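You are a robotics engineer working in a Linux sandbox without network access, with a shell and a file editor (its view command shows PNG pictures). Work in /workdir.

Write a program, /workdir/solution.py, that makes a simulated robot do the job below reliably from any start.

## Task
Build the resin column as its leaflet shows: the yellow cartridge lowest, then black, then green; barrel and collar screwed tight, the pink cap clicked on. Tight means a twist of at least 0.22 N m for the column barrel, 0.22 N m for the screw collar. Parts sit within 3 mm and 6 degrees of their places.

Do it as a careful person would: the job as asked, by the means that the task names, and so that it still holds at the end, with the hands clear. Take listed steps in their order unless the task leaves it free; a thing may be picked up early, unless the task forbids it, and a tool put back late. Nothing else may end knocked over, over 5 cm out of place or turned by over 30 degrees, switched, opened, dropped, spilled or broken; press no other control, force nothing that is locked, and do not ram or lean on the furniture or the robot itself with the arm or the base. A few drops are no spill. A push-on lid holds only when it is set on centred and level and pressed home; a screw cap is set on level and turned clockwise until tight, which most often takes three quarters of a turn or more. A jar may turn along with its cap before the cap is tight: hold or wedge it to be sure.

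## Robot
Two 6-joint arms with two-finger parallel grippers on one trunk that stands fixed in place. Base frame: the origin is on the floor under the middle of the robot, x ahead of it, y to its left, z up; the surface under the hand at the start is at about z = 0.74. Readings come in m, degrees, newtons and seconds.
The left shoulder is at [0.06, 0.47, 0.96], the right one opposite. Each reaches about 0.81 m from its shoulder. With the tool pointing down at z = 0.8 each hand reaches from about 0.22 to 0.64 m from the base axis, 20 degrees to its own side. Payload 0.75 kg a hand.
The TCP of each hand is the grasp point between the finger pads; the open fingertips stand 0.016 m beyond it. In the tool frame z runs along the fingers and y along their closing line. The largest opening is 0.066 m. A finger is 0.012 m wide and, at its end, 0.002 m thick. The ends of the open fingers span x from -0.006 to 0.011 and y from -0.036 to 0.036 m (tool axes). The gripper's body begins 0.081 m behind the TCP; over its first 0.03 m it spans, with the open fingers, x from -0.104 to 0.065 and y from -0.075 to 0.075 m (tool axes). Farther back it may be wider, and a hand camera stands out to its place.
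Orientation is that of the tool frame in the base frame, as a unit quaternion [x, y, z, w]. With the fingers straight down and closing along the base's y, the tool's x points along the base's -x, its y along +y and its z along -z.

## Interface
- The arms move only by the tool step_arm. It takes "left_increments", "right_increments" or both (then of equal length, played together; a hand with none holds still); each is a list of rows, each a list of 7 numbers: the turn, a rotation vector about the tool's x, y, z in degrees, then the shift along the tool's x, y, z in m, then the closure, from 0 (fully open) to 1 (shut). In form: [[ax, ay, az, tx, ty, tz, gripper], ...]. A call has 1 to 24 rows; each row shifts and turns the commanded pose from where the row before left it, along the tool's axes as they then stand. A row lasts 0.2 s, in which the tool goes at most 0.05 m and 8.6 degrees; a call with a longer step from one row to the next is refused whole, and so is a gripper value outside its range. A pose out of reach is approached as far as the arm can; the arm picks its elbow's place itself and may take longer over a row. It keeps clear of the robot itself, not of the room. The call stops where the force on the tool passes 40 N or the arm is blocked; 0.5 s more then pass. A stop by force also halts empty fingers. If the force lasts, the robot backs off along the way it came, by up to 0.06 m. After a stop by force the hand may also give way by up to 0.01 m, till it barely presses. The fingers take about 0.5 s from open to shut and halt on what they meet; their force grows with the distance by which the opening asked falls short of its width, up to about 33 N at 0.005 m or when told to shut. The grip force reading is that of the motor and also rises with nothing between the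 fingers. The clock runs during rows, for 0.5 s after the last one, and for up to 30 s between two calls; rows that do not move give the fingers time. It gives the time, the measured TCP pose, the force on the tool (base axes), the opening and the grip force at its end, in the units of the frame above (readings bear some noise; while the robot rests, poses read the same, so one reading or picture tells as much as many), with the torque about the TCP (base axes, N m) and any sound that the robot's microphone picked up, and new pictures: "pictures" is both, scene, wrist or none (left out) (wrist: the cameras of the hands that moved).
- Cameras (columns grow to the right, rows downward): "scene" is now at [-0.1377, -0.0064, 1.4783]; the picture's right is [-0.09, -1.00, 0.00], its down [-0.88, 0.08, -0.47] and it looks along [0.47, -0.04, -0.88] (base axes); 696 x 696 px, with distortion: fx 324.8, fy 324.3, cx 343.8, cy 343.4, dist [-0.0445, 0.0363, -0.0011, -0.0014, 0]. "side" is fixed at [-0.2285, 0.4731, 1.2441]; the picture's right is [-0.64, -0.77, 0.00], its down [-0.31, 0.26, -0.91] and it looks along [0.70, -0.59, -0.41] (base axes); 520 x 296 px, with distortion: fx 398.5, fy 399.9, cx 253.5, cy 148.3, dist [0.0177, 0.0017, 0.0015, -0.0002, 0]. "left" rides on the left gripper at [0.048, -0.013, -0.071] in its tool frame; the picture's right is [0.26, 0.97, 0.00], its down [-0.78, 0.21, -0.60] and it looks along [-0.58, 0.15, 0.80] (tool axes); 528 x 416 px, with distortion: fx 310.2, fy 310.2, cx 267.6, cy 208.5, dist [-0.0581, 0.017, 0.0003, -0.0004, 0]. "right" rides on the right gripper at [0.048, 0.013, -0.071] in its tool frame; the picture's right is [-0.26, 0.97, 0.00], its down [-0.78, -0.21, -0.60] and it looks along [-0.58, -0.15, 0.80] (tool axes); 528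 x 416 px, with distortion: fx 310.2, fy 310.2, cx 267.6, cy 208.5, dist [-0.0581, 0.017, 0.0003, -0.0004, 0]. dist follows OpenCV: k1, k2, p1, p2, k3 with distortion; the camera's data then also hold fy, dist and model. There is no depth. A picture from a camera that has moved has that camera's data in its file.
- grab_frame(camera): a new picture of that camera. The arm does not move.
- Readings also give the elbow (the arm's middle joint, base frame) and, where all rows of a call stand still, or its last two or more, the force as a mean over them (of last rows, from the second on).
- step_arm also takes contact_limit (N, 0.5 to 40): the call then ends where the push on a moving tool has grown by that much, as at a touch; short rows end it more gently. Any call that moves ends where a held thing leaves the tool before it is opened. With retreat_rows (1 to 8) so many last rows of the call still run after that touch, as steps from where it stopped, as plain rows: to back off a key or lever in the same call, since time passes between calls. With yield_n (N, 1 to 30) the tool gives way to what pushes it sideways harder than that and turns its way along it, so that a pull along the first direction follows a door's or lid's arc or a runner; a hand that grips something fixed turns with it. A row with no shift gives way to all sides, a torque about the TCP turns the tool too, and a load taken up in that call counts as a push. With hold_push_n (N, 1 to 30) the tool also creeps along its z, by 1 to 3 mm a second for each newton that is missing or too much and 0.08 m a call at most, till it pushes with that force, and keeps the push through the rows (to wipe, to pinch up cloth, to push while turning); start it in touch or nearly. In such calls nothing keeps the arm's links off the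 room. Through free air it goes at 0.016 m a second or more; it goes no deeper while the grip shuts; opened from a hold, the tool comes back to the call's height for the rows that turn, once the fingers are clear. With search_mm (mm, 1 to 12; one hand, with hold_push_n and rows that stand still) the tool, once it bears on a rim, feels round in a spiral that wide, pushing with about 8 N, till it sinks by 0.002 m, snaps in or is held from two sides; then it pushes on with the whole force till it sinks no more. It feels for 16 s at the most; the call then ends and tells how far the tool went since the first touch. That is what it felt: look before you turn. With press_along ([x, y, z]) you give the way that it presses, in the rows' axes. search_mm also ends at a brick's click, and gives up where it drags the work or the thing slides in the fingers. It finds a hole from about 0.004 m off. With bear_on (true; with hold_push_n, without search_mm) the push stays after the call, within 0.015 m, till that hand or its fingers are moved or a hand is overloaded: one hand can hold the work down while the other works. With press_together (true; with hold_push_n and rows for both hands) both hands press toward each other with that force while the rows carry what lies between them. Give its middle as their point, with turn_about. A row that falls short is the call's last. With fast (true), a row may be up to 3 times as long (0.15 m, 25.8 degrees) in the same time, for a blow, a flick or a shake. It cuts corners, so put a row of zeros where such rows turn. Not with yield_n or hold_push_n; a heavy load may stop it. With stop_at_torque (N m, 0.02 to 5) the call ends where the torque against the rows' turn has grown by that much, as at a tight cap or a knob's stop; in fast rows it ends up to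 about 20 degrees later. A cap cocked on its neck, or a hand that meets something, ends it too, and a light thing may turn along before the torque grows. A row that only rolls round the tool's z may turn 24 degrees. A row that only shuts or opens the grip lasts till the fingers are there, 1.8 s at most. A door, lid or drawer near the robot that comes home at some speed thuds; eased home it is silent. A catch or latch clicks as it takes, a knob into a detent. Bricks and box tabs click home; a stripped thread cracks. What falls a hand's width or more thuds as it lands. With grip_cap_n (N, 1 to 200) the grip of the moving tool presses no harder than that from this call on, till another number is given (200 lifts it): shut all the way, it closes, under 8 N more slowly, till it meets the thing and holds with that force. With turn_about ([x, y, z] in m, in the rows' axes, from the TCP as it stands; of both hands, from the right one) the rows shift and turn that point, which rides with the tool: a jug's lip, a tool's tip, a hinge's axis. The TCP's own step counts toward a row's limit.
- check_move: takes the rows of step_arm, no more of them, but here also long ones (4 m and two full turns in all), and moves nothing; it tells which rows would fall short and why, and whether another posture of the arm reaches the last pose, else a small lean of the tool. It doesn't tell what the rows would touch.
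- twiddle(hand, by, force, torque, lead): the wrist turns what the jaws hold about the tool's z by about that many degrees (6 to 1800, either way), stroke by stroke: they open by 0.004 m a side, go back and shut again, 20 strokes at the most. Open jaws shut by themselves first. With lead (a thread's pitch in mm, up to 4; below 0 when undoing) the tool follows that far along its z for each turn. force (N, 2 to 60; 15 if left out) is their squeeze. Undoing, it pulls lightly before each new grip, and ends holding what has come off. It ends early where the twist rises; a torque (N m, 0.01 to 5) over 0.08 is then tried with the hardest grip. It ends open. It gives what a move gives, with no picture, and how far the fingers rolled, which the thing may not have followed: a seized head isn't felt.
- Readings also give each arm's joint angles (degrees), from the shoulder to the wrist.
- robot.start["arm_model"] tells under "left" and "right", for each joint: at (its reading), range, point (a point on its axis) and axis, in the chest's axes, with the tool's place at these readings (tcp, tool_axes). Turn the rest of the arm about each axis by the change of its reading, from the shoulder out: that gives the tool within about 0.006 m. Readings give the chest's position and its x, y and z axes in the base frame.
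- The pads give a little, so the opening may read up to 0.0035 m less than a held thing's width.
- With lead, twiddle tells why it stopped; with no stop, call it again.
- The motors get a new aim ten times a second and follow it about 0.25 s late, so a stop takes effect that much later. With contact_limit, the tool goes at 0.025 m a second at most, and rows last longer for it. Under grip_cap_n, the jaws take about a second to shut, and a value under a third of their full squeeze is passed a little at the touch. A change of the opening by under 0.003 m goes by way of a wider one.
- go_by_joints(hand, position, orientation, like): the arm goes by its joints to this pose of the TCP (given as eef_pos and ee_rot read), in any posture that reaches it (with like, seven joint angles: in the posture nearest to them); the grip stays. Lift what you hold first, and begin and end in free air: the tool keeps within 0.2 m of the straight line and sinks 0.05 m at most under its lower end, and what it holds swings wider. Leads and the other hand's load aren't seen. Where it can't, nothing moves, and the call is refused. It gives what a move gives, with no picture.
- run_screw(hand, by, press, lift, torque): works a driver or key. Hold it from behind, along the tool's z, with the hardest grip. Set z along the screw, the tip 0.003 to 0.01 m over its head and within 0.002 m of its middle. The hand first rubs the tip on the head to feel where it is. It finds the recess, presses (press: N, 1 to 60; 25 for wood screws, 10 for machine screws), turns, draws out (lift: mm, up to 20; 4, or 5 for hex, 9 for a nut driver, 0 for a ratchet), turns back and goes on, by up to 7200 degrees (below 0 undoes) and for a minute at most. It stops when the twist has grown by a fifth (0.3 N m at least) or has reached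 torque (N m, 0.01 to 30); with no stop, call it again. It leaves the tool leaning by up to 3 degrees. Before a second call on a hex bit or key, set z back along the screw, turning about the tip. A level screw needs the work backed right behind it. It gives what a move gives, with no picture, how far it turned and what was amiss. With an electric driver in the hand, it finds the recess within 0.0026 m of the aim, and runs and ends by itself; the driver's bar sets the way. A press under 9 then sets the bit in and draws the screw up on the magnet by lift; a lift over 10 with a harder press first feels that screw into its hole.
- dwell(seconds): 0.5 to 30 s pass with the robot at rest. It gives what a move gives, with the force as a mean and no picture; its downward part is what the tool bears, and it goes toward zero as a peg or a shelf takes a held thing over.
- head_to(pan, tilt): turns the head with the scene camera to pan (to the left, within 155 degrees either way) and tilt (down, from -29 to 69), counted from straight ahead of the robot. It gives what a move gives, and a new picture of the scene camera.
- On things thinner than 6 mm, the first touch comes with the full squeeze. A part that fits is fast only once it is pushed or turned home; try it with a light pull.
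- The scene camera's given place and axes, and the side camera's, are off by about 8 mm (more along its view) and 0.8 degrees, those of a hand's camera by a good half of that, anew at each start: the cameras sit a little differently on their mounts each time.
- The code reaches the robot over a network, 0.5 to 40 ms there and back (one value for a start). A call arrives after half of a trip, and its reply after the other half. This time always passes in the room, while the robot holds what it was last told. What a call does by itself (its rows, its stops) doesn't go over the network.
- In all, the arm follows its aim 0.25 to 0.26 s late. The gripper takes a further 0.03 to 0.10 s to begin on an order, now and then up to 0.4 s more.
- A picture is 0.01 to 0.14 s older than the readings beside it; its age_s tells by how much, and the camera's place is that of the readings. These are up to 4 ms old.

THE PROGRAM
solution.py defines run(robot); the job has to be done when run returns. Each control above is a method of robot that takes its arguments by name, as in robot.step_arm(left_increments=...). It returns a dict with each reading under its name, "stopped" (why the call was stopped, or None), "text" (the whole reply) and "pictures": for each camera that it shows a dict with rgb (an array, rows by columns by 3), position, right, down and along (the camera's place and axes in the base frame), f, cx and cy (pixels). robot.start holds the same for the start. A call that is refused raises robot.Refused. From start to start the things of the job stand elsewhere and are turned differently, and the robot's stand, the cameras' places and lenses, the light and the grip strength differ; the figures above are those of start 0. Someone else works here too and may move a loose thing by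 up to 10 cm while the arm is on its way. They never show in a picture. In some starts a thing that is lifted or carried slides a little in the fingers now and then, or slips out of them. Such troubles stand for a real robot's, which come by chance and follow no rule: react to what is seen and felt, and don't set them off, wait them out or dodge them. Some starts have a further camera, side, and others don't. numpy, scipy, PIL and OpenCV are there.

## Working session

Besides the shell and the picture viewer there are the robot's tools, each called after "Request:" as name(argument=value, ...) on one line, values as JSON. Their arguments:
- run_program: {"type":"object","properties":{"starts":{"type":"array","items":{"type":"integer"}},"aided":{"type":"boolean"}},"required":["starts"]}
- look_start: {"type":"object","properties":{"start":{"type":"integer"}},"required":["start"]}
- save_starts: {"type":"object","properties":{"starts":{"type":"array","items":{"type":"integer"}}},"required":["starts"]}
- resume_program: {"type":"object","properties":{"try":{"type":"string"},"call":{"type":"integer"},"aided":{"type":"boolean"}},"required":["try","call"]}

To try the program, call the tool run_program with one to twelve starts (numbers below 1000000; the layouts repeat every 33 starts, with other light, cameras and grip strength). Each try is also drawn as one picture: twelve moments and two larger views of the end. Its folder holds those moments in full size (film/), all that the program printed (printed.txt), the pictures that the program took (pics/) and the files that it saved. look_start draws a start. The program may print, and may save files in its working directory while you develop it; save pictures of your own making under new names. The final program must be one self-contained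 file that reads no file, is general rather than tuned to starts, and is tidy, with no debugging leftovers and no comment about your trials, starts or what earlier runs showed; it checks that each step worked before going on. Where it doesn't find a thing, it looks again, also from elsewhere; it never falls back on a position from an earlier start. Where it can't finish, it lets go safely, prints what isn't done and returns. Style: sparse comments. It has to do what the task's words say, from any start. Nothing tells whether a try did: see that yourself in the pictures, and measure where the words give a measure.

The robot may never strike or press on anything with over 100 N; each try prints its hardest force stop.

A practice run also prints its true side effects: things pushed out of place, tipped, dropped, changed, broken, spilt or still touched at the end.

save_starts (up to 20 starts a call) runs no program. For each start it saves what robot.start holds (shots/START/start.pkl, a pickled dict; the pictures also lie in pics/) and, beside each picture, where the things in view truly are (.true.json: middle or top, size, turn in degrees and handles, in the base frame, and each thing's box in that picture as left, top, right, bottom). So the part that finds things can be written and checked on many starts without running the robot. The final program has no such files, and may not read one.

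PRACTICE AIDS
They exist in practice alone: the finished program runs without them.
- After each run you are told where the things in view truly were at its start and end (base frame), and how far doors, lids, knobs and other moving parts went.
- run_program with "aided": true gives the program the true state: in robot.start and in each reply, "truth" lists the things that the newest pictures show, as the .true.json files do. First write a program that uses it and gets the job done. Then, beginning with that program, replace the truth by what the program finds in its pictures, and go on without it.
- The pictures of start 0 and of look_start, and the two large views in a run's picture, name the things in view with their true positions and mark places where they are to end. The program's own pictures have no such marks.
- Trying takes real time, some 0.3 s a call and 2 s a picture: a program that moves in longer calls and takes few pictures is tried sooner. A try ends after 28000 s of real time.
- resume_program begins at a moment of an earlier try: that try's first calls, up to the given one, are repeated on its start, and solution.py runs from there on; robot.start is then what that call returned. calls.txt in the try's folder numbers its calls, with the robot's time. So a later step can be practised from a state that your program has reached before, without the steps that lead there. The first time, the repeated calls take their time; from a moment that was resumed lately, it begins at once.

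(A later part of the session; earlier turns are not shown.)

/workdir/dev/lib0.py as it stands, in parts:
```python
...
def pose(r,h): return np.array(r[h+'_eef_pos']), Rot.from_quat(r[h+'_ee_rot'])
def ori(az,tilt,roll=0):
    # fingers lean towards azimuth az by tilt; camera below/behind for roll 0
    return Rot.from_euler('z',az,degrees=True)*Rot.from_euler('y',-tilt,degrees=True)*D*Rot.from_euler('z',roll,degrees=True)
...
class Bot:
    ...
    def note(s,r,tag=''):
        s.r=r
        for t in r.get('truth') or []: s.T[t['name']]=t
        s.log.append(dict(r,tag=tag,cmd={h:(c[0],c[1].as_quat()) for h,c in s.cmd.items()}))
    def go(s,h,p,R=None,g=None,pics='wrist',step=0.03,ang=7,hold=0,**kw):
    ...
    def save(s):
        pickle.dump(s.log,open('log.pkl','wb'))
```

View /tmp/b.png

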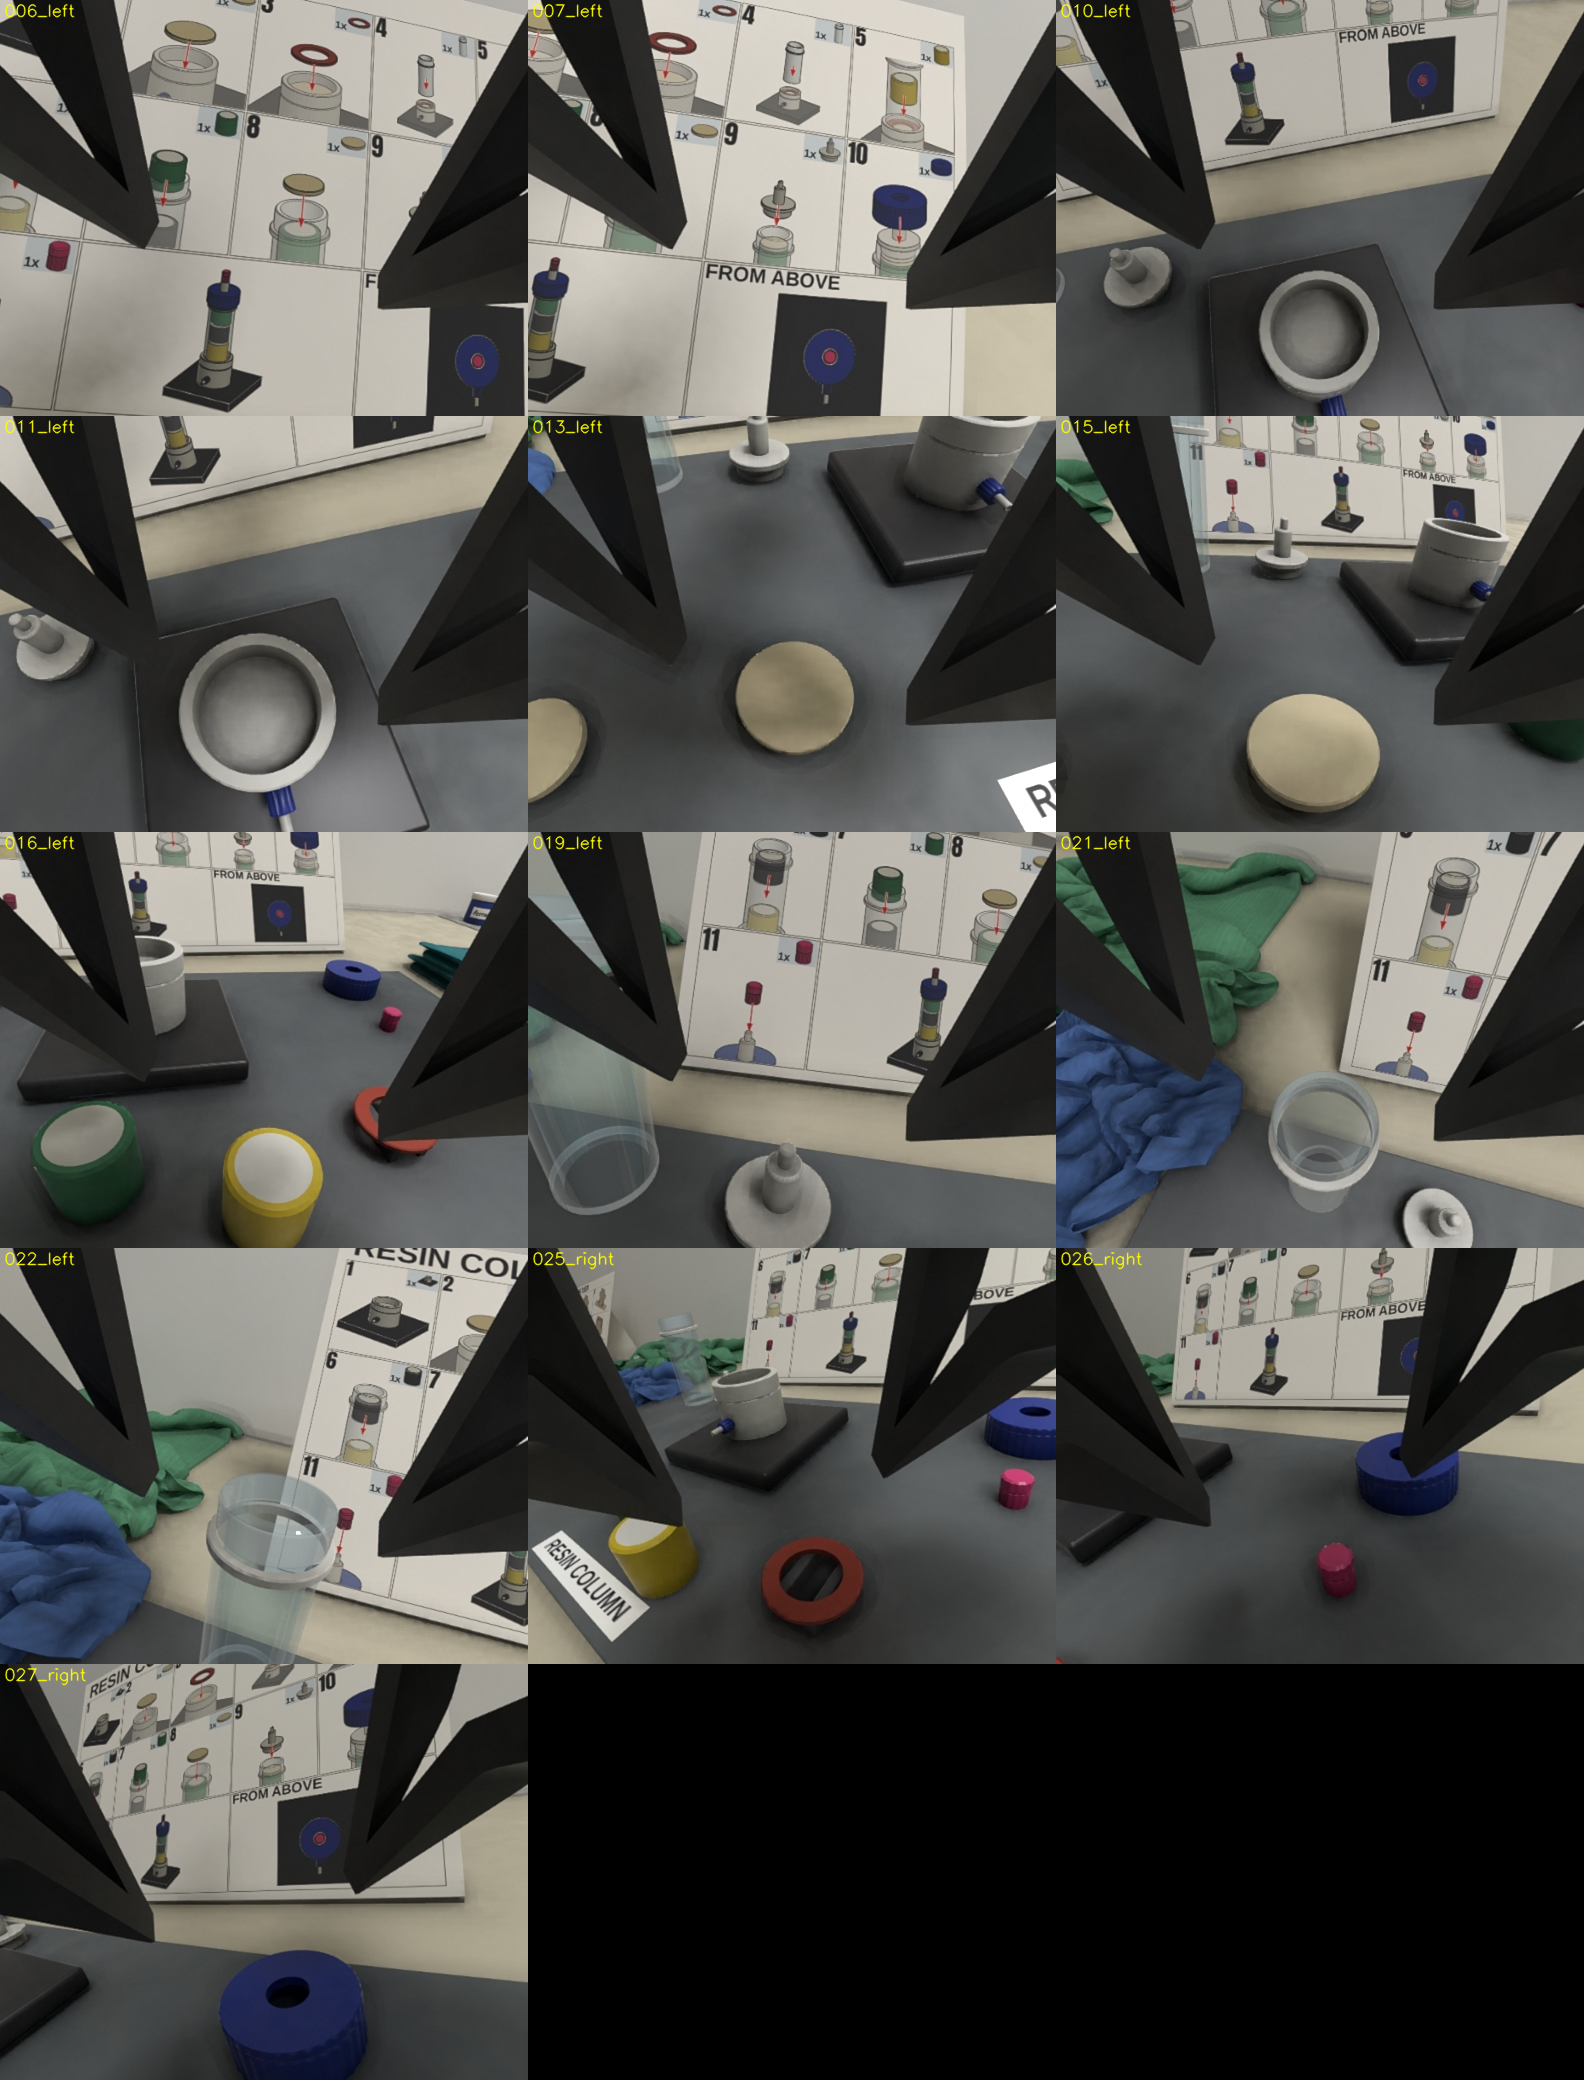

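```bash
cd /workdir; cat > dev/cam.py <<'E'
import numpy as np, cv2, json, pickle
from scipy.spatial.transform import Rotation as Rot
np.set_printoptions(precision=4,suppress=True,linewidth=200)
def campose(p):
    R=np.array([p['right'],p['down'],p['along']],float).T
    u,_,v=np.linalg.svd(R); return np.array(p['position'],float),u@v
def proj(p,X,c=None,R=None):
    if c is None: c,R=campose(p)
    Y=(np.asarray(X)-c)@R
    x=Y[...,0]/Y[...,2]; y=Y[...,1]/Y[...,2]
    k1,k2,p1,p2,k3=p['dist']; r2=x*x+y*y; k=1+k1*r2+k2*r2*r2
    return np.stack([p['f']*(x*k+2*p1*x*y+p2*(r2+2*x*x))+p['cx'],p['fy']*(y*k+p1*(r2+2*y*y)+2*p2*x*y)+p['cy']],-1)
E
cat > dev/boxpnp.py <<'E'
from cam import *
from scipy.optimize import least_squares
a=np.linspace(0,2*np.pi,48)
prof={'large frit':[(20,0),(20,4)],'small frit':[(16,0),(16,4)],'seal ring':[(20,0),(20,3)],'resin cartridge':[(16,0),(16,29)],'carbon cartridge':[(16,0),(16,29)],'guard cartridge':[(16,0),(16,29)],'screw collar':[(25.5,0),(25.5,20)],'luer cap':[(6.5,0),(6.5,16)]}
for s in range(0,33,2):
  st=pickle.load(open(f'../shots/{s}/start.pkl','rb'))
  for cam in ['left','right','scene']:
    p=st['pictures'][cam]; T=json.load(open(f'../shots/{s}/pics/000_{cam}.true.json'))['things']
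    H,W=p['rgb'].shape[:2]
    ob=[]
    for t in T:
        if t['name'] in prof and t['tilt']==0 and min(t['box'][:2])>0 and t['box'][2]<W-1 and t['box'][3]<H-1:
            X=np.concatenate([np.c_[r*np.cos(a),r*np.sin(a),z+0*a]/1000 for r,z in prof[t['name']]])+[t['centre'][0],t['centre'][1],t['foot_top_z'][0]]
            ob.append((X,t['box']))
    if len(ob)<4: continue
    c,R=campose(p)
    def res(x):
        o=[]
        for X,b in ob:
            u=proj(p,X,c+x[:3]/1000,Rot.from_rotvec(np.radians(x[3:])).as_matrix()@R); o+=list(np.r_[u.min(0),u.max(0)]-b)
        return np.r_[o,x[:3]/30]
    r=least_squares(res,np.zeros(6),loss='soft_l1')
    print(s,cam,len(ob),np.round(r.x,1),'rms0 %.1f rms %.2f'%(np.sqrt(np.mean(res(np.zeros(6))**2)),np.sqrt(np.mean(r.fun**2))))
E
cd dev; python3 boxpnp.py; python3 -c "
import pickle
L=pickle.load(open('../runs/005_start2/log.pkl','rb'))
r=L[8]; print(r.keys()); print({k:v for k,v in r['pictures']['left'].items() if k!='rgb'}); print(r['truth']); print(r['text'])"
```

```text
dict_keys(['stopped', 'text', 'clock', 'left_eef_pos', 'left_ee_rot', 'left_force', 'left_wrist_torque', 'left_opening', 'left_gripper_force', 'left_joint angles', 'left_elbow', 'right_eef_pos', 'right_ee_rot', 'right_force', 'right_wrist_torque', 'right_opening', 'right_gripper_force', 'right_joint angles', 'right_elbow', "left joints allow a turn about the tool's z of", 'chest position', 'chest axes', 'head pan, tilt', 'truth', 'pictures', 'tag', 'cmd'])
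{'position': array([0.442 , 0.169 , 0.9133]), 'right': array([0.2619, 0.9635, 0.0551]), 'down': array([ 0.8529, -0.2578,  0.4539]), 'along': array([ 0.4516, -0.0719, -0.8893]), 'f': 310.2, 'cx': 267.6, 'cy': 208.5, 'fy': 310.2, 'dist': array([-0.0581,  0.017 ,  0.0003, -0.0004,  0.    ]), 'model': 'radial', 'age_s': 0.045}
[{'name': 'large frit', 'centre': [0.37, 0.285, 0.76], 'size': [0.04, 0.04, 0.004], 'yaw': -90.0, 'tilt': 0, 'foot_top_z': [0.758, 0.763]}, {'name': 'seal ring', 'centre': [0.37, 0.055, 0.76], 'size': [0.04, 0.04, 0.003], 'yaw': -90.0, 'tilt': 0, 'foot_top_z': [0.758, 0.761]}, {'name': 'resin cartridge', 'centre': [0.346, 0.125, 0.763], 'size': [0.032, 0.032, 0.03], 'yaw': -118.0, 'tilt': 0, 'foot_top_z': [0.748, 0.778]}, {'name': 'carbon cartridge', 'centre': [0.274, 0.062, 0.755], 'size': [0.032, 0.032, 0.03], 'yaw': 121.0, 'tilt': 0, 'foot_top_z': [0.74, 0.77]}, {'name': 'guard cartridge', 'centre': [0.369, 0.184, 0.763], 'size': [0.032, 0.032, 0.03], 'yaw': -137.0, 'tilt': 0, 'foot_top_z': [0.748, 0.778]}, {'name': 'small frit', 'centre': [0.37, 0.37, 0.761], 'size': [0.032, 0.032, 0.004], 'yaw': -90.0, 'tilt': 0, 'foot_top_z': [0.759, 0.763]}, {'name': 'column head', 'centre': [0.537, 0.268, 0.769], 'size': [0.04, 0.04, 0.042], 'yaw': -116.0, 'tilt': 0, 'foot_top_z': [0.748, 0.79]}, {'name': 'column barrel', 'centre': [0.545, 0.341, 0.802], 'size': [0.046, 0.046, 0.106], 'yaw': 127.0, 'tilt': 0, 'foot_top_z': [0.749, 0.855]}, {'name': 'screw collar', 'centre': [0.53, -0.009, 0.758], 'size': [0.051, 0.051, 0.02], 'yaw': 152.0, 'tilt': 0, 'foot_top_z': [0.748, 0.768]}, {'name': 'luer cap', 'centre': [0.46, -0.005, 0.756], 'size': [0.013, 0.013, 0.016], 'yaw': -56.0, 'tilt': 0, 'foot_top_z': [0.748, 0.764]}, {'name': 'column foot', 'centre': [0.47, 0.17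, 0.777], 'size': [0.11, 0.11, 0.058], 'yaw': -90.0, 'tilt': 0, 'foot_top_z': [0.748, 0.806]}, {'name': 'column kit board', 'centre': [0.44, 0.17, 0.749], 'size': [0.54, 0.27, 0.018], 'yaw': -90.0, 'tilt': 0, 'foot_top_z': [0.74, 0.759]}, {'name': 'resin column leaflet', 'centre': [0.736, 0.144, 0.873], 'size': [0.42, 0.193, 0.265], 'yaw': -87.0, 'tilt': 0, 'foot_top_z': [0.74, 1.005]}, {'name': 'folded scrub top', 'centre': [0.459, -0.274, 0.769], 'size': [0.286, 0.372, 0.02], 'yaw': -89.0, 'tilt': 0, 'foot_top_z': [0.76, 0.779]}, {'name': 'folded scrub top', 'centre': [0.476, -0.269, 0.749], 'size': [0.286, 0.372, 0.02], 'yaw': -91.0, 'tilt': 0, 'foot_top_z': [0.736, 0.762]}]
clock: 14.3
left_eef_pos: [0.4792, 0.1636, 0.8354]
left_ee_rot: [0.257, 0.963, 0.027, -0.083]
left_force: [-6.4, 5.2, -0.8]
left_wrist_torque: [0.02, -0.07, 0.01]
left_opening: 0.0663
left_gripper_force: 0.0
left_joint angles: [36.0, 48.8, 0.0, 56.9, 0.5, 84.4, 6.0]
left_elbow: [0.272, 0.3111, 1.1148]
right_eef_pos: [0.2993, -0.2988, 1.0476]
right_ee_rot: [0.002, 1.0, 0.004, 0.0]
right_force: [3.5, 3.2, 0.3]
right_wrist_torque: [0.02, -0.05, 0.01]
right_opening: 0.066
right_gripper_force: 0.0
right_joint angles: [35.4, -12.3, 0.0, 105.8, 0.3, 86.4, 35.5]
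right_elbow: [0.0557, -0.4719, 1.2666]
left joints allow a turn about the tool's z of: [180.0, -170.0]
chest position: [0.0001, -0.0, 0.96]
chest axes: [[1.0, 0.0, 0.0], [0.0, 1.0, 0.0], [0.0, 0.0, 1.0]]
head pan, tilt: [6.0, 59.2]Traceback (most recent call last):
  File "/workdir/dev/boxpnp.py", line 12, in <module>
    if t['name'] in prof and t['tilt']==0 and min(t['box'][:2])>0 and t['box'][2]<W-1 and t['box'][3]<H-1:
                                                  ~^^^^^^^
KeyError: 'box'
```

```bash
cd /workdir/dev; sed -i "s/if t\['name'\] in prof and/if 'box' in t and t['name'] in prof and/" boxpnp.py; python3 boxpnp.py
```

```text
0 right 4 [ 5.3  7.4 -4.1 -3.8 -1.6 -3. ] rms0 17.2 rms 0.28
0 scene 8 [ 5.9 -6.4 -1.6 -0.1 -0.4 -0.1] rms0 3.5 rms 0.36
2 scene 8 [-11.8  -9.5  11.7   0.2   0.6   1. ] rms0 3.6 rms 0.30
4 scene 6 [-5.2 -2.9 -6.6  0.4 -0.7 -0.2] rms0 0.8 rms 0.42
6 left 7 [ 8.7  6.5 -1.4  1.7  0.8 -3.1] rms0 8.0 rms 4.51
6 scene 8 [ 1.3  9.1  9.2  0.3  0.3 -0.4] rms0 2.0 rms 0.35
8 left 5 [-1.5  6.1  3.7  2.1  0.3 -1.7] rms0 9.8 rms 0.34
8 right 5 [ 0.5 -4.2  0.4 -0.5 -0.8  1.4] rms0 3.9 rms 0.35
8 scene 7 [-6.9 -5.3 20.1  0.3 -0.2 -0.1] rms0 2.4 rms 0.41
10 right 5 [-4.3  6.1 -8.  -0.2 -1.9 -1.4] rms0 2.8 rms 0.72
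10 scene 8 [-5.   8.1  6.2 -0.4  0.2 -0.3] rms0 1.4 rms 1.11
12 right 5 [-4.  -1.5  9.5 -0.2  1.5  1.8] rms0 7.2 rms 1.25
12 scene 6 [ 3.7 10.  -9.1  0.4  0.1 -0.5] rms0 2.4 rms 0.33
14 right 5 [-10.1   1.3   9.5   1.2  -0.4  -3.3] rms0 5.2 rms 0.33
14 scene 8 [-5.8  1.9 12.   0.2  0.7  0. ] rms0 2.2 rms 0.34
16 right 6 [-5.5  5.  -1.1  1.7 -2.2 -2.2] rms0 9.7 rms 0.36
16 scene 7 [-3.4  3.9 20.1 -0.7  0.5 -0.4] rms0 2.4 rms 0.32
18 right 5 [ 8.1 -3.6  4.8  1.1  4.8 -1.1] rms0 12.2 rms 0.46
18 scene 8 [ 6.3  4.5 -2.   0.7  0.1 -0.2] rms0 2.9 rms 0.37
20 left 5 [ 9.6  6.2 -3.4  0.3  3.1 -0.2] rms0 8.9 rms 0.40
20 scene 7 [-1.6 -5.8  2.9 -0.9  1.2  0.2] rms0 6.1 rms 0.41
22 left 5 [-11.7  -0.1   3.8   2.1  -1.5   2.2] rms0 11.3 rms 0.39
22 right 5 [ -1.2  -4.1 -11.3  -1.7  -1.3   0.8] rms0 10.5 rms 0.33
22 scene 7 [ 0.3  1.2 -2.7  0.2 -1.1  0.1] rms0 4.2 rms 0.42
24 right 4 [10.5  5.  -7.8 -4.2 -1.3  1.8] rms0 13.2 rms 0.41
24 scene 7 [ -2.2 -10.3  -5.8  -0.1   0.2  -0.9] rms0 4.8 rms 0.34
26 left 4 [ 4.4 -5.1 -7.6  0.3 -2.1 -0.8] rms0 8.2 rms 0.39
26 right 4 [-5.1  5.9  1.3 -1.7 -3.3  0.9] rms0 10.1 rms 0.42
26 scene 8 [-1.7  8.   1.6  0.   0.1  0.1] rms0 2.5 rms 0.45
28 right 6 [ 0.8 -8.2  0.5  1.7  2.1 -1.2] rms0 7.2 rms 4.20
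28 scene 7 [-4.9  5.7  5.8  0.3  0.1 -0.9] rms0 1.0 rms 0.40
30 scene 7 [-0.4 13.4  7.8 -0.8  0.8  0.4] rms0 3.1 rms 0.42
32 left 5 [-2.5 -0.7 -1.9  1.4 -1.9 -0.8] rms0 6.5 rms 0.60
32 right 6 [ 0.6 -1.6  2.2 -1.2  0.   1. ] rms0 3.5 rms 0.31
32 scene 8 [ 8.2  1.2  5.8 -0.2  0.8  0.7] rms0 1.7 rms 0.39
```

```bash
cd /workdir/runs/005_start2/pics; cat > /workdir/dev/crop.py <<'E'
import sys,cv2,numpy as np
# crop.py out cols size file:cx:cy:half[:r] ...   (coordinates in the picture rotated by 180 if :r)
out,cols,S=sys.argv[1],int(sys.argv[2]),int(sys.argv[3]); ims=[]
for a in sys.argv[4:]:
    f,cx,cy,h,*r=a.split(':'); cx,cy,h=int(cx),int(cy),int(h); im=cv2.imread(f)
    if r: im=im[::-1,::-1].copy()
    im=cv2.copyMakeBorder(im,300,300,300,300,0)[cy-h+300:cy+h+300,cx-h+300:cx+h+300]
    ims.append(cv2.resize(im,(S,S),interpolation=cv2.INTER_CUBIC))
M=np.zeros((S*((len(ims)+cols-1)//cols),S*cols,3),np.uint8)
for k,i in enumerate(ims): M[k//cols*S:k//cols*S+S,k%cols*S:k%cols*S+S]=i
cv2.imwrite(out,M)
E
python3 /workdir/dev/crop.py /tmp/a.png 3 500 011_left.png:257:300:100:r 015_left.png:370:160:100:r 013_left.png:230:35:45:r 021_left.png:268:310:80:r 022_left.png:270:310:95:r 025_right.png:285:335:65:r 019_left.png:250:360:65:r 026_right.png:280:320:35:r 016_left.png:270:350:70:r
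```

```text
(no output)
```

View /tmp/a.png

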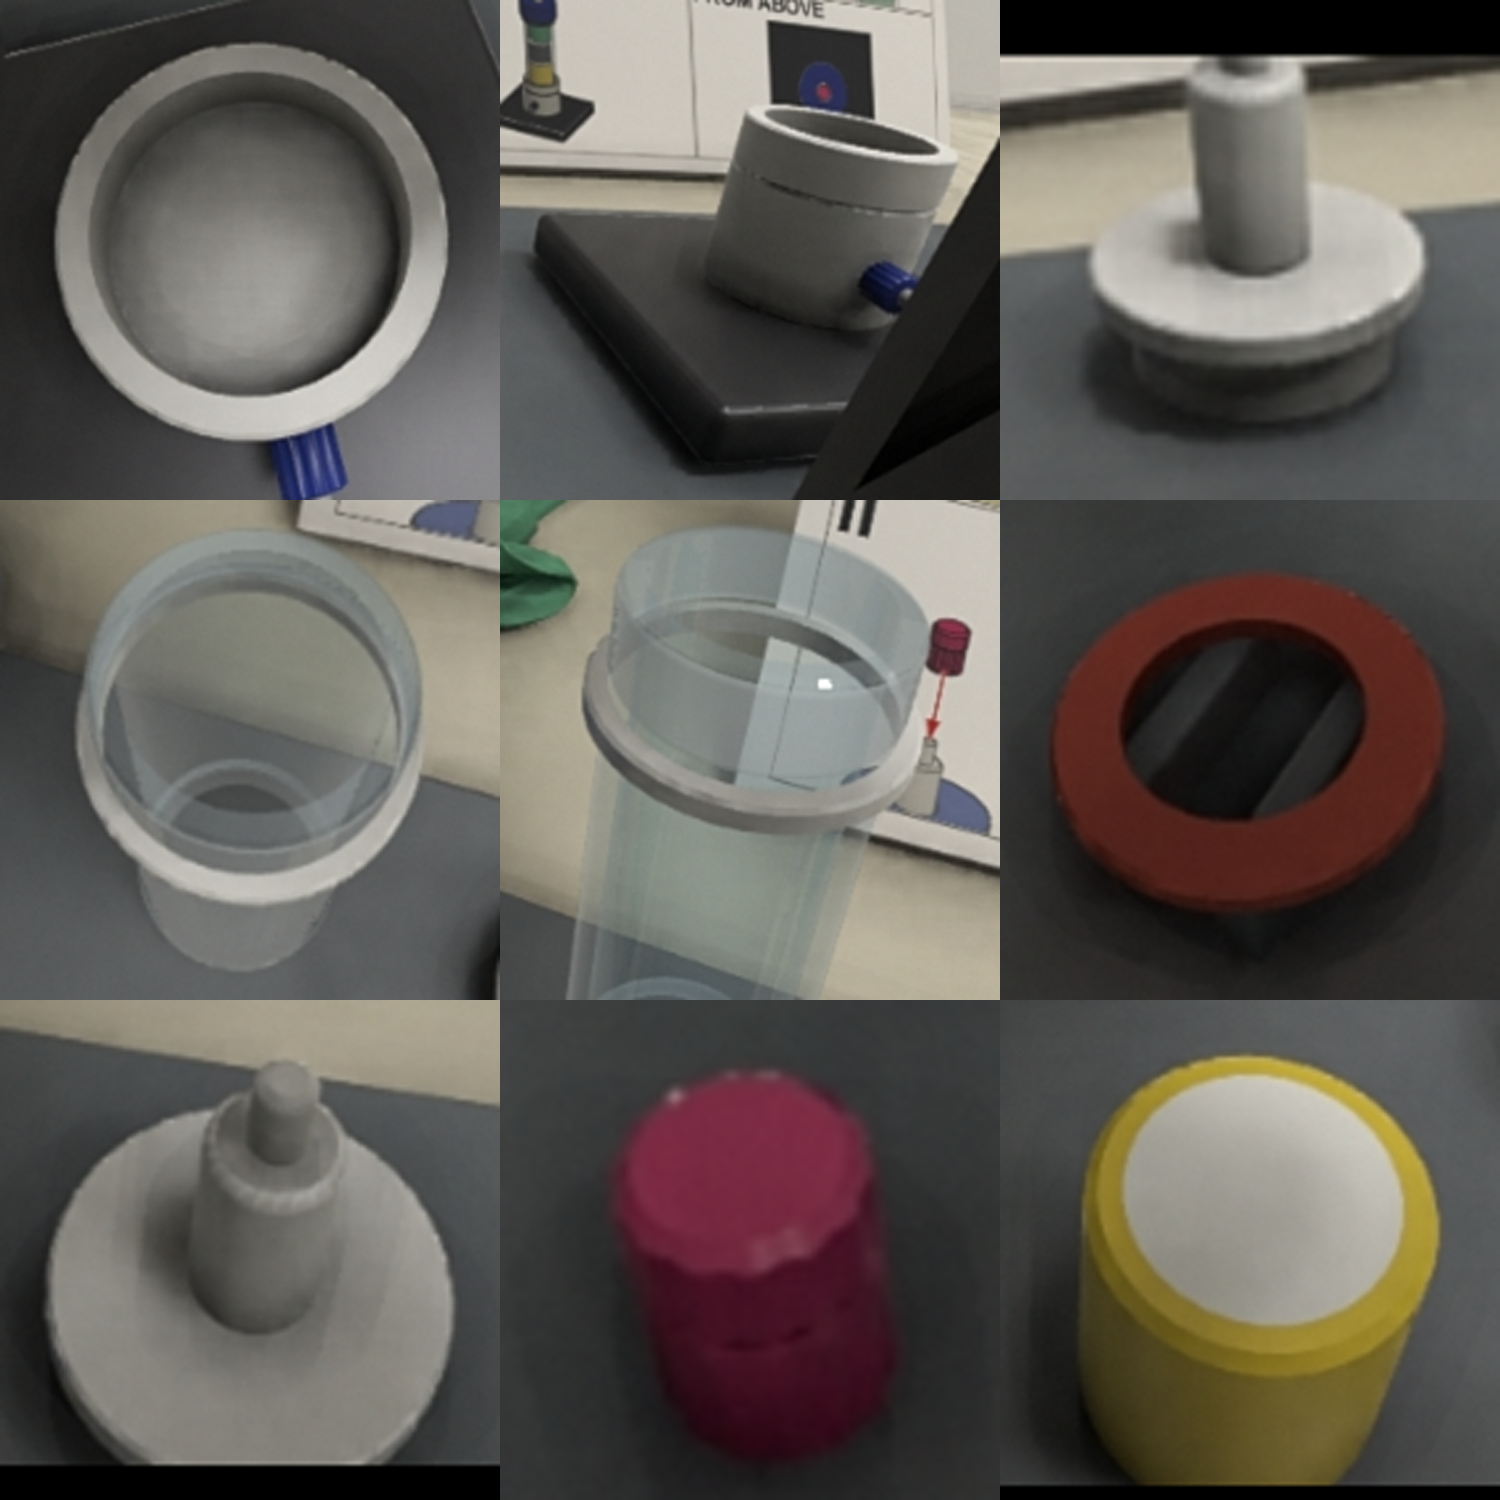

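```bash
cd /workdir; cat > dev/e2.py <<'E'
import time
def run(robot):
    b=Bot(robot)
    b.go('right',[0.3,-0.3,1.05],D,pics='none')
    R=ori(-36,30); p=np.array([0.47,0.17,0.92])
    b.go('left',p+[0,0,0.04],R,pics='none')
    b.go('left',p,R,pics='none')
    for i in range(6):
        r=robot.dwell(seconds=1); b.note(r); print('dwell',np.round((pose(r,'left')[0]-p)*1000,1))
    b.go('left',p-[0.04,-0.03,0.0],R,pics='none')
    for i in range(6):
        r=robot.dwell(seconds=1); b.note(r); print('dwell',np.round((pose(r,'left')[0]-p+[0.04,-0.03,0])*1000,1))
    b.go('left',p,R,pics='none')
    e=Rot.from_euler('z',-36,degrees=True).as_matrix()
    for ax in range(3):
        for k in list(range(2,14,2))+list(range(10,-14,-2))+list(range(-10,2,2)):
            b.go('left',p+e[:,ax]*k/1000,R,pics='none')
    b.save()
E
cat dev/lib0.py dev/e2.py > solution.py
```

```text
(no output)
```

Request:
run_program(starts=[2])

```text
start 2: the program ran to its end; ended at 80 s after 89 calls; force stops 0; side effects: none; picture: runs/006_start2/film.png
truly, at the start (base frame, m): large frit middle [0.37, 0.285, 0.76], turned -90.0 degrees; seal ring middle [0.37, 0.055, 0.76], turned -90.0 degrees; resin cartridge middle [0.346, 0.125, 0.763], turned -118.0 degrees; carbon cartridge middle [0.274, 0.062, 0.755], turned 121.0 degrees; guard cartridge middle [0.369, 0.184, 0.763], turned -137.0 degrees; small frit middle [0.37, 0.37, 0.761], turned -90.0 degrees; column head middle [0.537, 0.268, 0.769], turned -116.0 degrees; column barrel middle [0.545, 0.341, 0.802], turned 127.0 degrees; screw collar middle [0.53, -0.009, 0.758], turned 152.0 degrees; luer cap middle [0.46, -0.005, 0.756], turned -56.0 degrees; column foot middle [0.47, 0.17, 0.777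], turned -90.0 degrees; column kit board middle [0.44, 0.17, 0.749], turned -90.0 degrees; folded scrub top middle [0.459, -0.274, 0.769], turned -89.0 degrees; folded scrub top middle [0.476, -0.269, 0.749], turned -91.0 degrees; blue scrub top middle [0.47, 0.635, 0.758]; resin column leaflet middle [0.736, 0.144, 0.873], turned -87.0 degrees
truly, at the end (base frame, m): large frit middle [0.37, 0.285, 0.76], turned -90.0 degrees; seal ring middle [0.37, 0.055, 0.76], turned -90.0 degrees; resin cartridge middle [0.346, 0.125, 0.763], turned -118.0 degrees; carbon cartridge middle [0.274, 0.062, 0.755], turned 121.0 degrees; guard cartridge middle [0.369, 0.184, 0.763], turned -137.0 degrees; small frit middle [0.37, 0.37, 0.761], turned -90.0 degrees; column head middle [0.537, 0.268, 0.769], turned -116.0 degrees; column barrel middle [0.545, 0.341, 0.802], turned 127.0 degrees; screw collar middle [0.53, -0.009, 0.758], turned 152.0 degrees; luer cap middle [0.46, -0.005, 0.756], turned -56.0 degrees; column foot middle [0.47, 0.17, 0.777], turned -90.0 degrees; column kit board middle [0.44, 0.17, 0.749], turned -90.0 degrees; resin column leaflet middle [0.736, 0.144, 0.873], turned -87.0 degrees; folded scrub top middle [0.459, -0.274, 0.769], turned -89.0 degrees; folded scrub top middle [0.476, -0.269, 0.749], turned -91.0 degrees
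None
67 left [0.47  0.17  0.924] reach 0.430 err [-1.9  0.6 -4.7] [0.45 0.26 0.05] [-2.7, 1.4, -1.6] 0.0663 None
68 left [0.47  0.17  0.926] reach 0.431 err [-2.6  1.4 -7.1] [ 0.68  0.54 -0.06] [-0.7, 1.7, -1.9] 0.0663 None
69 left [0.47  0.17  0.928] reach 0.432 err [-2.7  1.5 -8.7] [ 0.82  0.61 -0.04] [-1.3, 2.3, -3.7] 0.0663 None
70 left [0.47 0.17 0.93] reach 0.432 err [ -2.9   1.6 -10.2] [ 0.9   0.85 -0.02] [-2.0, 0.2, -3.3] 0.0663 None
71 left [0.47  0.17  0.932] reach 0.433 err [ -2.8   1.4 -11.3] [1.05 0.94 0.03] [-0.5, 0.5, -4.1] 0.0663 None
72 left [0.47 0.17 0.93] reach 0.432 err [-2.5  1.2 -8.8] [1.01 0.93 0.1 ] [0.8, -2.5, -2.2] 0.0663 None
73 left [0.47  0.17  0.928] reach 0.432 err [-1.8  0.7 -6.2] [0.8  0.64 0.1 ] [1.1, -0.6, 0.5] 0.0663 None
74 left [0.47  0.17  0.926] reach 0.431 err [-0.8  0.  -3.3] [0.55 0.23 0.08] [0.6, -2.4, 0.8] 0.0663 None
75 left [0.47  0.17  0.924] reach 0.430 err [-0.3 -0.4 -1. ] [0.37 0.02 0.03] [2.2, -2.1, 0.5] 0.0663 None
76 left [0.47  0.17  0.922] reach 0.430 err [ 0.2 -0.8  0.8] [ 0.2  -0.15  0.02] [2.7, -2.4, 0.7] 0.0663 None
77 left [0.47 0.17 0.92] reach 0.429 err [ 0.7 -1.1  2.9] [ 0.13 -0.28  0.1 ] [2.1, -1.5, 2.2] 0.0663 None
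78 left [0.47  0.17  0.918] reach 0.429 err [ 0.9 -1.3  4.6] [-0.01 -0.35  0.08] [0.8, -1.0, 2.5] 0.0663 None
79 left [0.47  0.17  0.916] reach 0.428 err [ 1.1 -1.2  5.4] [-0.05 -0.45  0.09] [0.7, -0.5, 2.6] 0.0663 None
80 left [0.47  0.17  0.914] reach 0.427 err [ 0.7 -1.3  5.2] [-0.08 -0.56  0.1 ] [1.2, -0.2, 1.8] 0.0663 None
81 left [0.47  0.17  0.912] reach 0.427 err [ 1.2 -1.2  5.6] [-0.08 -0.56  0.1 ] [0.0, -0.7, 3.0] 0.0663 None
82 left [0.47 0.17 0.91] reach 0.426 err [ 1.3 -1.5  5.3] [-0.08 -0.56  0.1 ] [0.7, -1.1, 2.7] 0.0663 None
83 left [0.47  0.17  0.908] reach 0.426 err [ 1.5 -0.4  6. ] [-0.06 -0.6  -0.04] [1.2, -1.0, 2.4] 0.0663 None
84 left [0.47 0.17 0.91] reach 0.426 err [ 1.1 -0.2  3.2] [ 0.01 -0.36 -0.02] [-2.1, 0.4, 0.8] 0.0663 None
85 left [0.47  0.17  0.912] reach 0.427 err [0.3 0.6 0.7] [ 0.22 -0.19 -0.12] [-0.9, 0.6, 0.5] 0.0663 None
86 left [0.47  0.17  0.914] reach 0.427 err [-0.4  1.  -1.8] [0.41 0.13 0.02] [-2.0, 1.7, -0.7] 0.0663 None
87 left [0.47  0.17  0.916] reach 0.428 err [-0.9  1.3 -4. ] [0.55 0.23 0.08] [-2.4, 1.8, -1.2] 0.0663 None
88 left [0.47  0.17  0.918] reach 0.429 err [-1.4  2.1 -6.3] [0.66 0.55 0.05] [-3.4, 2.9, -3.6] 0.0663 None
89 left [0.47 0.17 0.92] reach 0.429 err [-1.7  2.3 -8.1] [0.8  0.64 0.1 ] [-2.0, 1.7, -3.1] 0.0663 None
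```

```bash
cd /workdir; head -20 runs/006*/printed.txt; cat > dev/a2.py <<'E'
from cam import *
import matplotlib
E
python3 dev/a2.py
```

```text
1 right [ 0.3  -0.3   1.05] reach 0.413 err [ 0.7  2.9 -1.1] [ 0.57 -0.34 -0.23] [5.4, 3.2, 1.3] 0.066 None
2 left [0.47 0.17 0.96] reach 0.443 err [1.3 0.7 4.4] [ 0.18 -0.38  0.28] [0.0, 0.1, 1.9] 0.0663 None
3 left [0.47 0.17 0.92] reach 0.429 err [ 1.4 -0.2  5.2] [-0.08 -0.44  0.2 ] [0.9, 0.3, 2.0] 0.0663 None
dwell [ 1.5 -0.2  4.1]
dwell [ 1.3 -0.1  3.6]
dwell [1.  0.  3.1]
dwell [0.9 0.1 2.7]
dwell [0.8 0.1 2.3]
dwell [0.7 0.2 2. ]
10 left [0.43 0.2  0.92] reach 0.382 err [ 1.1 -1.4 -5.9] [0.59 0.45 0.16] [5.9, -3.7, -0.8] 0.0663 None
dwell [ 0.1 -0.7 -6.6]
dwell [ 0.  -0.6 -6.5]
dwell [-0.1 -0.5 -6.5]
dwell [-0.3 -0.4 -6.4]
dwell [-0.4 -0.3 -6.4]
dwell [-0.5  0.  -6.3]
17 left [0.47 0.17 0.92] reach 0.429 err [-3.   2.8 -1.2] [ 0.17 -0.03  0.22] [-4.3, 4.6, -0.8] 0.0663 None
18 left [0.4716 0.1688 0.92  ] reach 0.431 err [-2.4  2.4 -1.2] [0.21 0.08 0.21] [-4.3, 4.5, -1.1] 0.0663 None
19 left [0.4732 0.1676 0.92  ] reach 0.433 err [-2.7  2.6 -0.9] [0.21 0.08 0.21] [-6.6, 3.3, -0.3] 0.0663 None
20 left [0.4749 0.1665 0.92  ] reach 0.435 err [-2.6  2.3 -0.5] [0.32 0.07 0.28] [-5.7, 4.5, -0.4] 0.0663 NoneTraceback (most recent call last):
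  File "/workdir/dev/a2.py", line 2, in <module>
    import matplotlib
ModuleNotFoundError: No module named 'matplotlib'
```

```bash
cd /workdir; cat > dev/kin.py <<'E'
import numpy as np
from scipy.spatial.transform import Rotation as Rot
SH={'left':np.array([0.06,0.47,0.96]),'right':np.array([0.06,-0.47,0.96])}
L1,L2,L3=0.3059,0.300,0.1997
def Rx(a): c,s=np.cos(a),np.sin(a); return np.array([[1,0,0],[0,c,-s],[0,s,c]])
def Ry(a): c,s=np.cos(a),np.sin(a); return np.array([[c,0,s],[0,1,0],[-s,0,c]])
def Rz(a): c,s=np.cos(a),np.sin(a); return np.array([[c,-s,0],[s,c,0],[0,0,1]])
T0=np.array([[0,0,1],[0,1,0],[-1,0,0.]])   # tool axes in the last link (x forward)
def fk(h,q):
    R=Rz(q[0])@Ry(q[1]); p=SH[h]+R[:,2]*L1
    R=R@Ry(q[2]-np.pi/2); p=p+R[:,0]*L2
    R=R@Rx(q[3])@Ry(q[4]); p=p+R[:,0]*L3
    return p,R@Rx(q[5])@T0
def ik(h,p,R):
    w=p-L3*R[:,2]-SH[h]; d=np.linalg.norm(w)
    q0=np.arctan2(w[1],w[0]); e=np.arccos(np.clip((d*d-L1*L1-L2*L2)/(2*L1*L2),-1,1))
    q1=np.arctan2(np.hypot(w[0],w[1]),w[2])-np.arctan2(L2*np.sin(e),L1+L2*np.cos(e))
    M=(Rz(q0)@Ry(q1+e-np.pi/2)).T@R@T0.T
    q4=np.arccos(np.clip(M[0,0],-1,1)); q3=np.arctan2(M[1,0],-M[2,0]); q5=np.arctan2(M[0,1],M[0,2])
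    return np.array([q0,q1,e,q3,q4,q5])
E
cat > dev/a2.py <<'E'
from cam import *; from kin import *
L=pickle.load(open('../runs/006_start2/log.pkl','rb'))
h='left'
for i,r in enumerate(L):
    p,R=np.array(r[h+'_eef_pos']),Rot.from_quat(r[h+'_ee_rot']).as_matrix()
    q=ik(h,p,R); qc=ik(h,r['cmd'][h][0],Rot.from_quat(r['cmd'][h][1]).as_matrix())
    if i in(1,20): print(r[h+'_joint angles'],np.degrees(q),fk(h,q)[0]-p)
    if i>1 and (i<18 or i%2==0): print(i+1,np.round(np.degrees(qc[:3]),2),np.round(np.degrees(qc-q),2),r[h+'_force'])
E
cd dev; python3 a2.py
```

```text
[36.2, 13.1, 0.0, 96.7, -0.8, 40.0, 0.8] [-36.2769  24.3257  85.5013   0.9268  39.9775  -1.0071] [ 0. -0. -0.]
3 [-36.24  27.63  89.78] [ 0.04  0.38  0.39 -0.54 -0.36  0.55] [0.9, 0.3, 2.0]
4 [-36.24  27.63  89.78] [ 0.03  0.27  0.32 -0.53 -0.18  0.54] [0.9, -0.1, 2.3]
5 [-36.24  27.63  89.78] [ 0.02  0.23  0.31 -0.46 -0.24  0.48] [0.6, -0.1, 2.8]
6 [-36.24  27.63  89.78] [ 0.03  0.24  0.19 -0.47 -0.13  0.5 ] [0.6, -0.3, 2.5]
7 [-36.24  27.63  89.78] [ 0.02  0.18  0.25 -0.41 -0.26  0.48] [1.3, 0.9, 2.3]
8 [-36.24  27.63  89.78] [ 0.03  0.16  0.19 -0.42 -0.19  0.49] [0.2, 0.3, 2.3]
9 [-36.24  27.63  89.78] [ 0.07  0.14  0.16 -0.65 -0.18  0.71] [0.0, 0.5, 2.1]
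10 [-36.15  19.41 101.82] [ 0.22 -1.1   0.5  -0.78 -0.12  0.91] [5.9, -3.7, -0.8]
11 [-36.15  19.41 101.82] [ 0.2  -1.02  0.28 -0.64 -0.12  0.71] [6.1, -3.9, -0.6]
12 [-36.15  19.41 101.82] [ 0.21 -0.98  0.25 -0.71 -0.12  0.88] [3.9, -3.9, -1.7]
13 [-36.15  19.41 101.82] [ 0.21 -0.96  0.22 -0.71 -0.11  0.88] [4.3, -3.3, -2.1]
14 [-36.15  19.41 101.82] [ 0.21 -0.91  0.18 -0.71 -0.11  0.89] [4.2, -3.6, -1.3]
15 [-36.15  19.41 101.82] [ 0.21 -0.89  0.14 -0.71 -0.1   0.88] [4.6, -3.0, -1.1]
16 [-36.15  19.41 101.82] [ 0.17 -0.84  0.1  -0.61 -0.12  0.65] [3.7, -2.9, -2.5]
17 [-36.24  27.63  89.78] [ 0.05  0.54 -1.06 -0.52  0.43  0.6 ] [-4.3, 4.6, -0.8]
18 [-36.24  27.96  89.27] [ 0.04  0.39 -0.78 -0.43  0.21  0.52] [-4.3, 4.5, -1.1]
19 [-36.24  28.29  88.75] [ 0.04  0.48 -0.86 -0.43  0.19  0.53] [-6.6, 3.3, -0.3]
[36.3, 17.3, 0.0, 99.5, -0.8, 33.3, 0.9] [-36.3223  28.5484  88.2915   0.8855  33.2884  -1.0007] [ 0. -0.  0.]
21 [-36.24  28.96  87.72] [ 0.09  0.41 -0.57 -0.67  0.03  0.62] [-6.2, 4.0, -0.8]
23 [-36.23  29.63  86.67] [ 0.11  0.39 -0.67 -0.62  0.05  0.6 ] [-5.7, 4.6, 0.1]
25 [-36.24  28.96  87.72] [ 0.1  -0.33  0.33 -0.62 -0.24  0.6 ] [3.5, -2.7, 0.9]
27 [-36.24  28.29  88.75] [ 0.11 -0.95  0.26 -0.8  -0.09  0.81] [6.8, -5.4, -0.6]
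29 [-36.24  27.63  89.78] [ 0.09 -1.14  0.43 -0.6  -0.28  0.54] [6.7, -4.9, -1.1]
31 [-36.24  26.96  90.79] [ 0.08 -1.24  0.54 -0.6  -0.3   0.54] [6.7, -4.7, -2.0]
33 [-36.25  26.3   91.8 ] [ 0.06 -1.14  0.35 -0.59 -0.21  0.51] [6.9, -5.3, -0.5]
35 [-36.25  25.64  92.79] [ 0.   -1.05  0.25 -0.39 -0.02  0.28] [7.0, -4.7, -1.7]
37 [-36.25  26.3   91.8 ] [ 0.03 -0.39 -0.7  -0.49  0.37  0.38] [-2.6, 1.8, -1.8]
39 [-36.24  26.96  90.79] [ 0.08  0.24 -0.49 -0.56  0.01  0.43] [-4.4, 2.9, -0.7]
41 [-36.24  27.63  89.78] [ 0.06  0.35 -0.49 -0.54 -0.1   0.39] [-6.3, 3.7, -0.6]
43 [-35.68  27.63  89.78] [ 0.29  0.2  -0.43 -0.76 -0.01  0.77] [-4.6, 3.0, 0.5]
45 [-35.12  27.63  89.77] [ 0.21  0.17 -0.34 -0.69 -0.06  0.65] [-2.5, 2.1, 0.4]
47 [-34.56  27.65  89.74] [ 0.16  0.21 -0.38 -0.65 -0.05  0.57] [-2.9, 1.5, -0.5]
49 [-35.12  27.63  89.77] [-0.14  0.2  -0.28 -0.49 -0.16  0.42] [-4.4, 2.6, -0.7]
51 [-35.68  27.63  89.78] [-0.17  0.16 -0.27 -0.45 -0.13  0.36] [-3.1, 2.8, -0.4]
53 [-36.24  27.63  89.78] [-0.22  0.18 -0.31 -0.26  0.05  0.14] [-3.9, 2.2, 1.5]
55 [-36.8   27.63  89.77] [-0.17  0.17 -0.29 -0.31  0.04  0.23] [-1.8, 2.9, 0.1]
57 [-37.36  27.65  89.75] [-0.09  0.12 -0.19 -0.38 -0.01  0.36] [-2.2, 2.5, 0.4]
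59 [-37.92  27.66  89.72] [-0.2   0.17 -0.24 -0.34 -0.04  0.36] [-3.5, 2.6, -0.3]
61 [-37.36  27.65  89.75] [ 0.24  0.12 -0.12 -0.76 -0.16  0.72] [-0.9, 0.8, 0.9]
63 [-36.8   27.63  89.77] [ 0.29  0.09 -0.12 -0.81 -0.12  0.81] [-3.1, 2.1, -0.1]
65 [-36.24  27.63  89.78] [ 0.32  0.13 -0.14 -0.85 -0.12  0.87] [-3.0, 1.7, 0.6]
67 [-36.24  27.29  89.44] [ 0.19 -0.26 -0.44 -0.54  0.22  0.56] [-2.7, 1.4, -1.6]
69 [-36.24  26.95  89.09] [ 0.18 -0.57 -0.63 -0.6   0.22  0.47] [-1.3, 2.3, -3.7]
71 [-36.24  26.63  88.74] [ 0.2  -0.92 -0.5  -0.64  0.04  0.59] [-0.5, 0.5, -4.1]
73 [-36.24  26.95  89.09] [ 0.21 -0.57 -0.09 -0.68 -0.34  0.7 ] [1.1, -0.6, 0.5]
75 [-36.24  27.29  89.44] [ 0.2  -0.17  0.13 -0.65 -0.21  0.6 ] [2.2, -2.1, 0.5]
77 [-36.24  27.63  89.78] [ 0.2   0.1   0.42 -0.7  -0.37  0.72] [2.1, -1.5, 2.2]
79 [-36.24  27.98  90.1 ] [ 0.16  0.34  0.49 -0.61 -0.44  0.62] [0.7, -0.5, 2.6]
81 [-36.24  28.33  90.42] [ 0.17  0.39  0.42 -0.7  -0.32  0.7 ] [0.0, -0.7, 3.0]
83 [-36.24  28.7   90.73] [ 0.04  0.48  0.36 -0.5  -0.33  0.28] [1.2, -1.0, 2.4]
85 [-36.24  28.33  90.42] [-0.    0.09  0.   -0.36 -0.07  0.06] [-0.9, 0.6, 0.5]
87 [-36.24  27.98  90.1 ] [ 0.08 -0.29 -0.23 -0.65  0.01  0.53] [-2.4, 1.8, -1.2]
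89 [-36.24  27.63  89.78] [ 0.02 -0.61 -0.44 -0.54  0.06  0.43] [-2.0, 1.7, -3.1]
```

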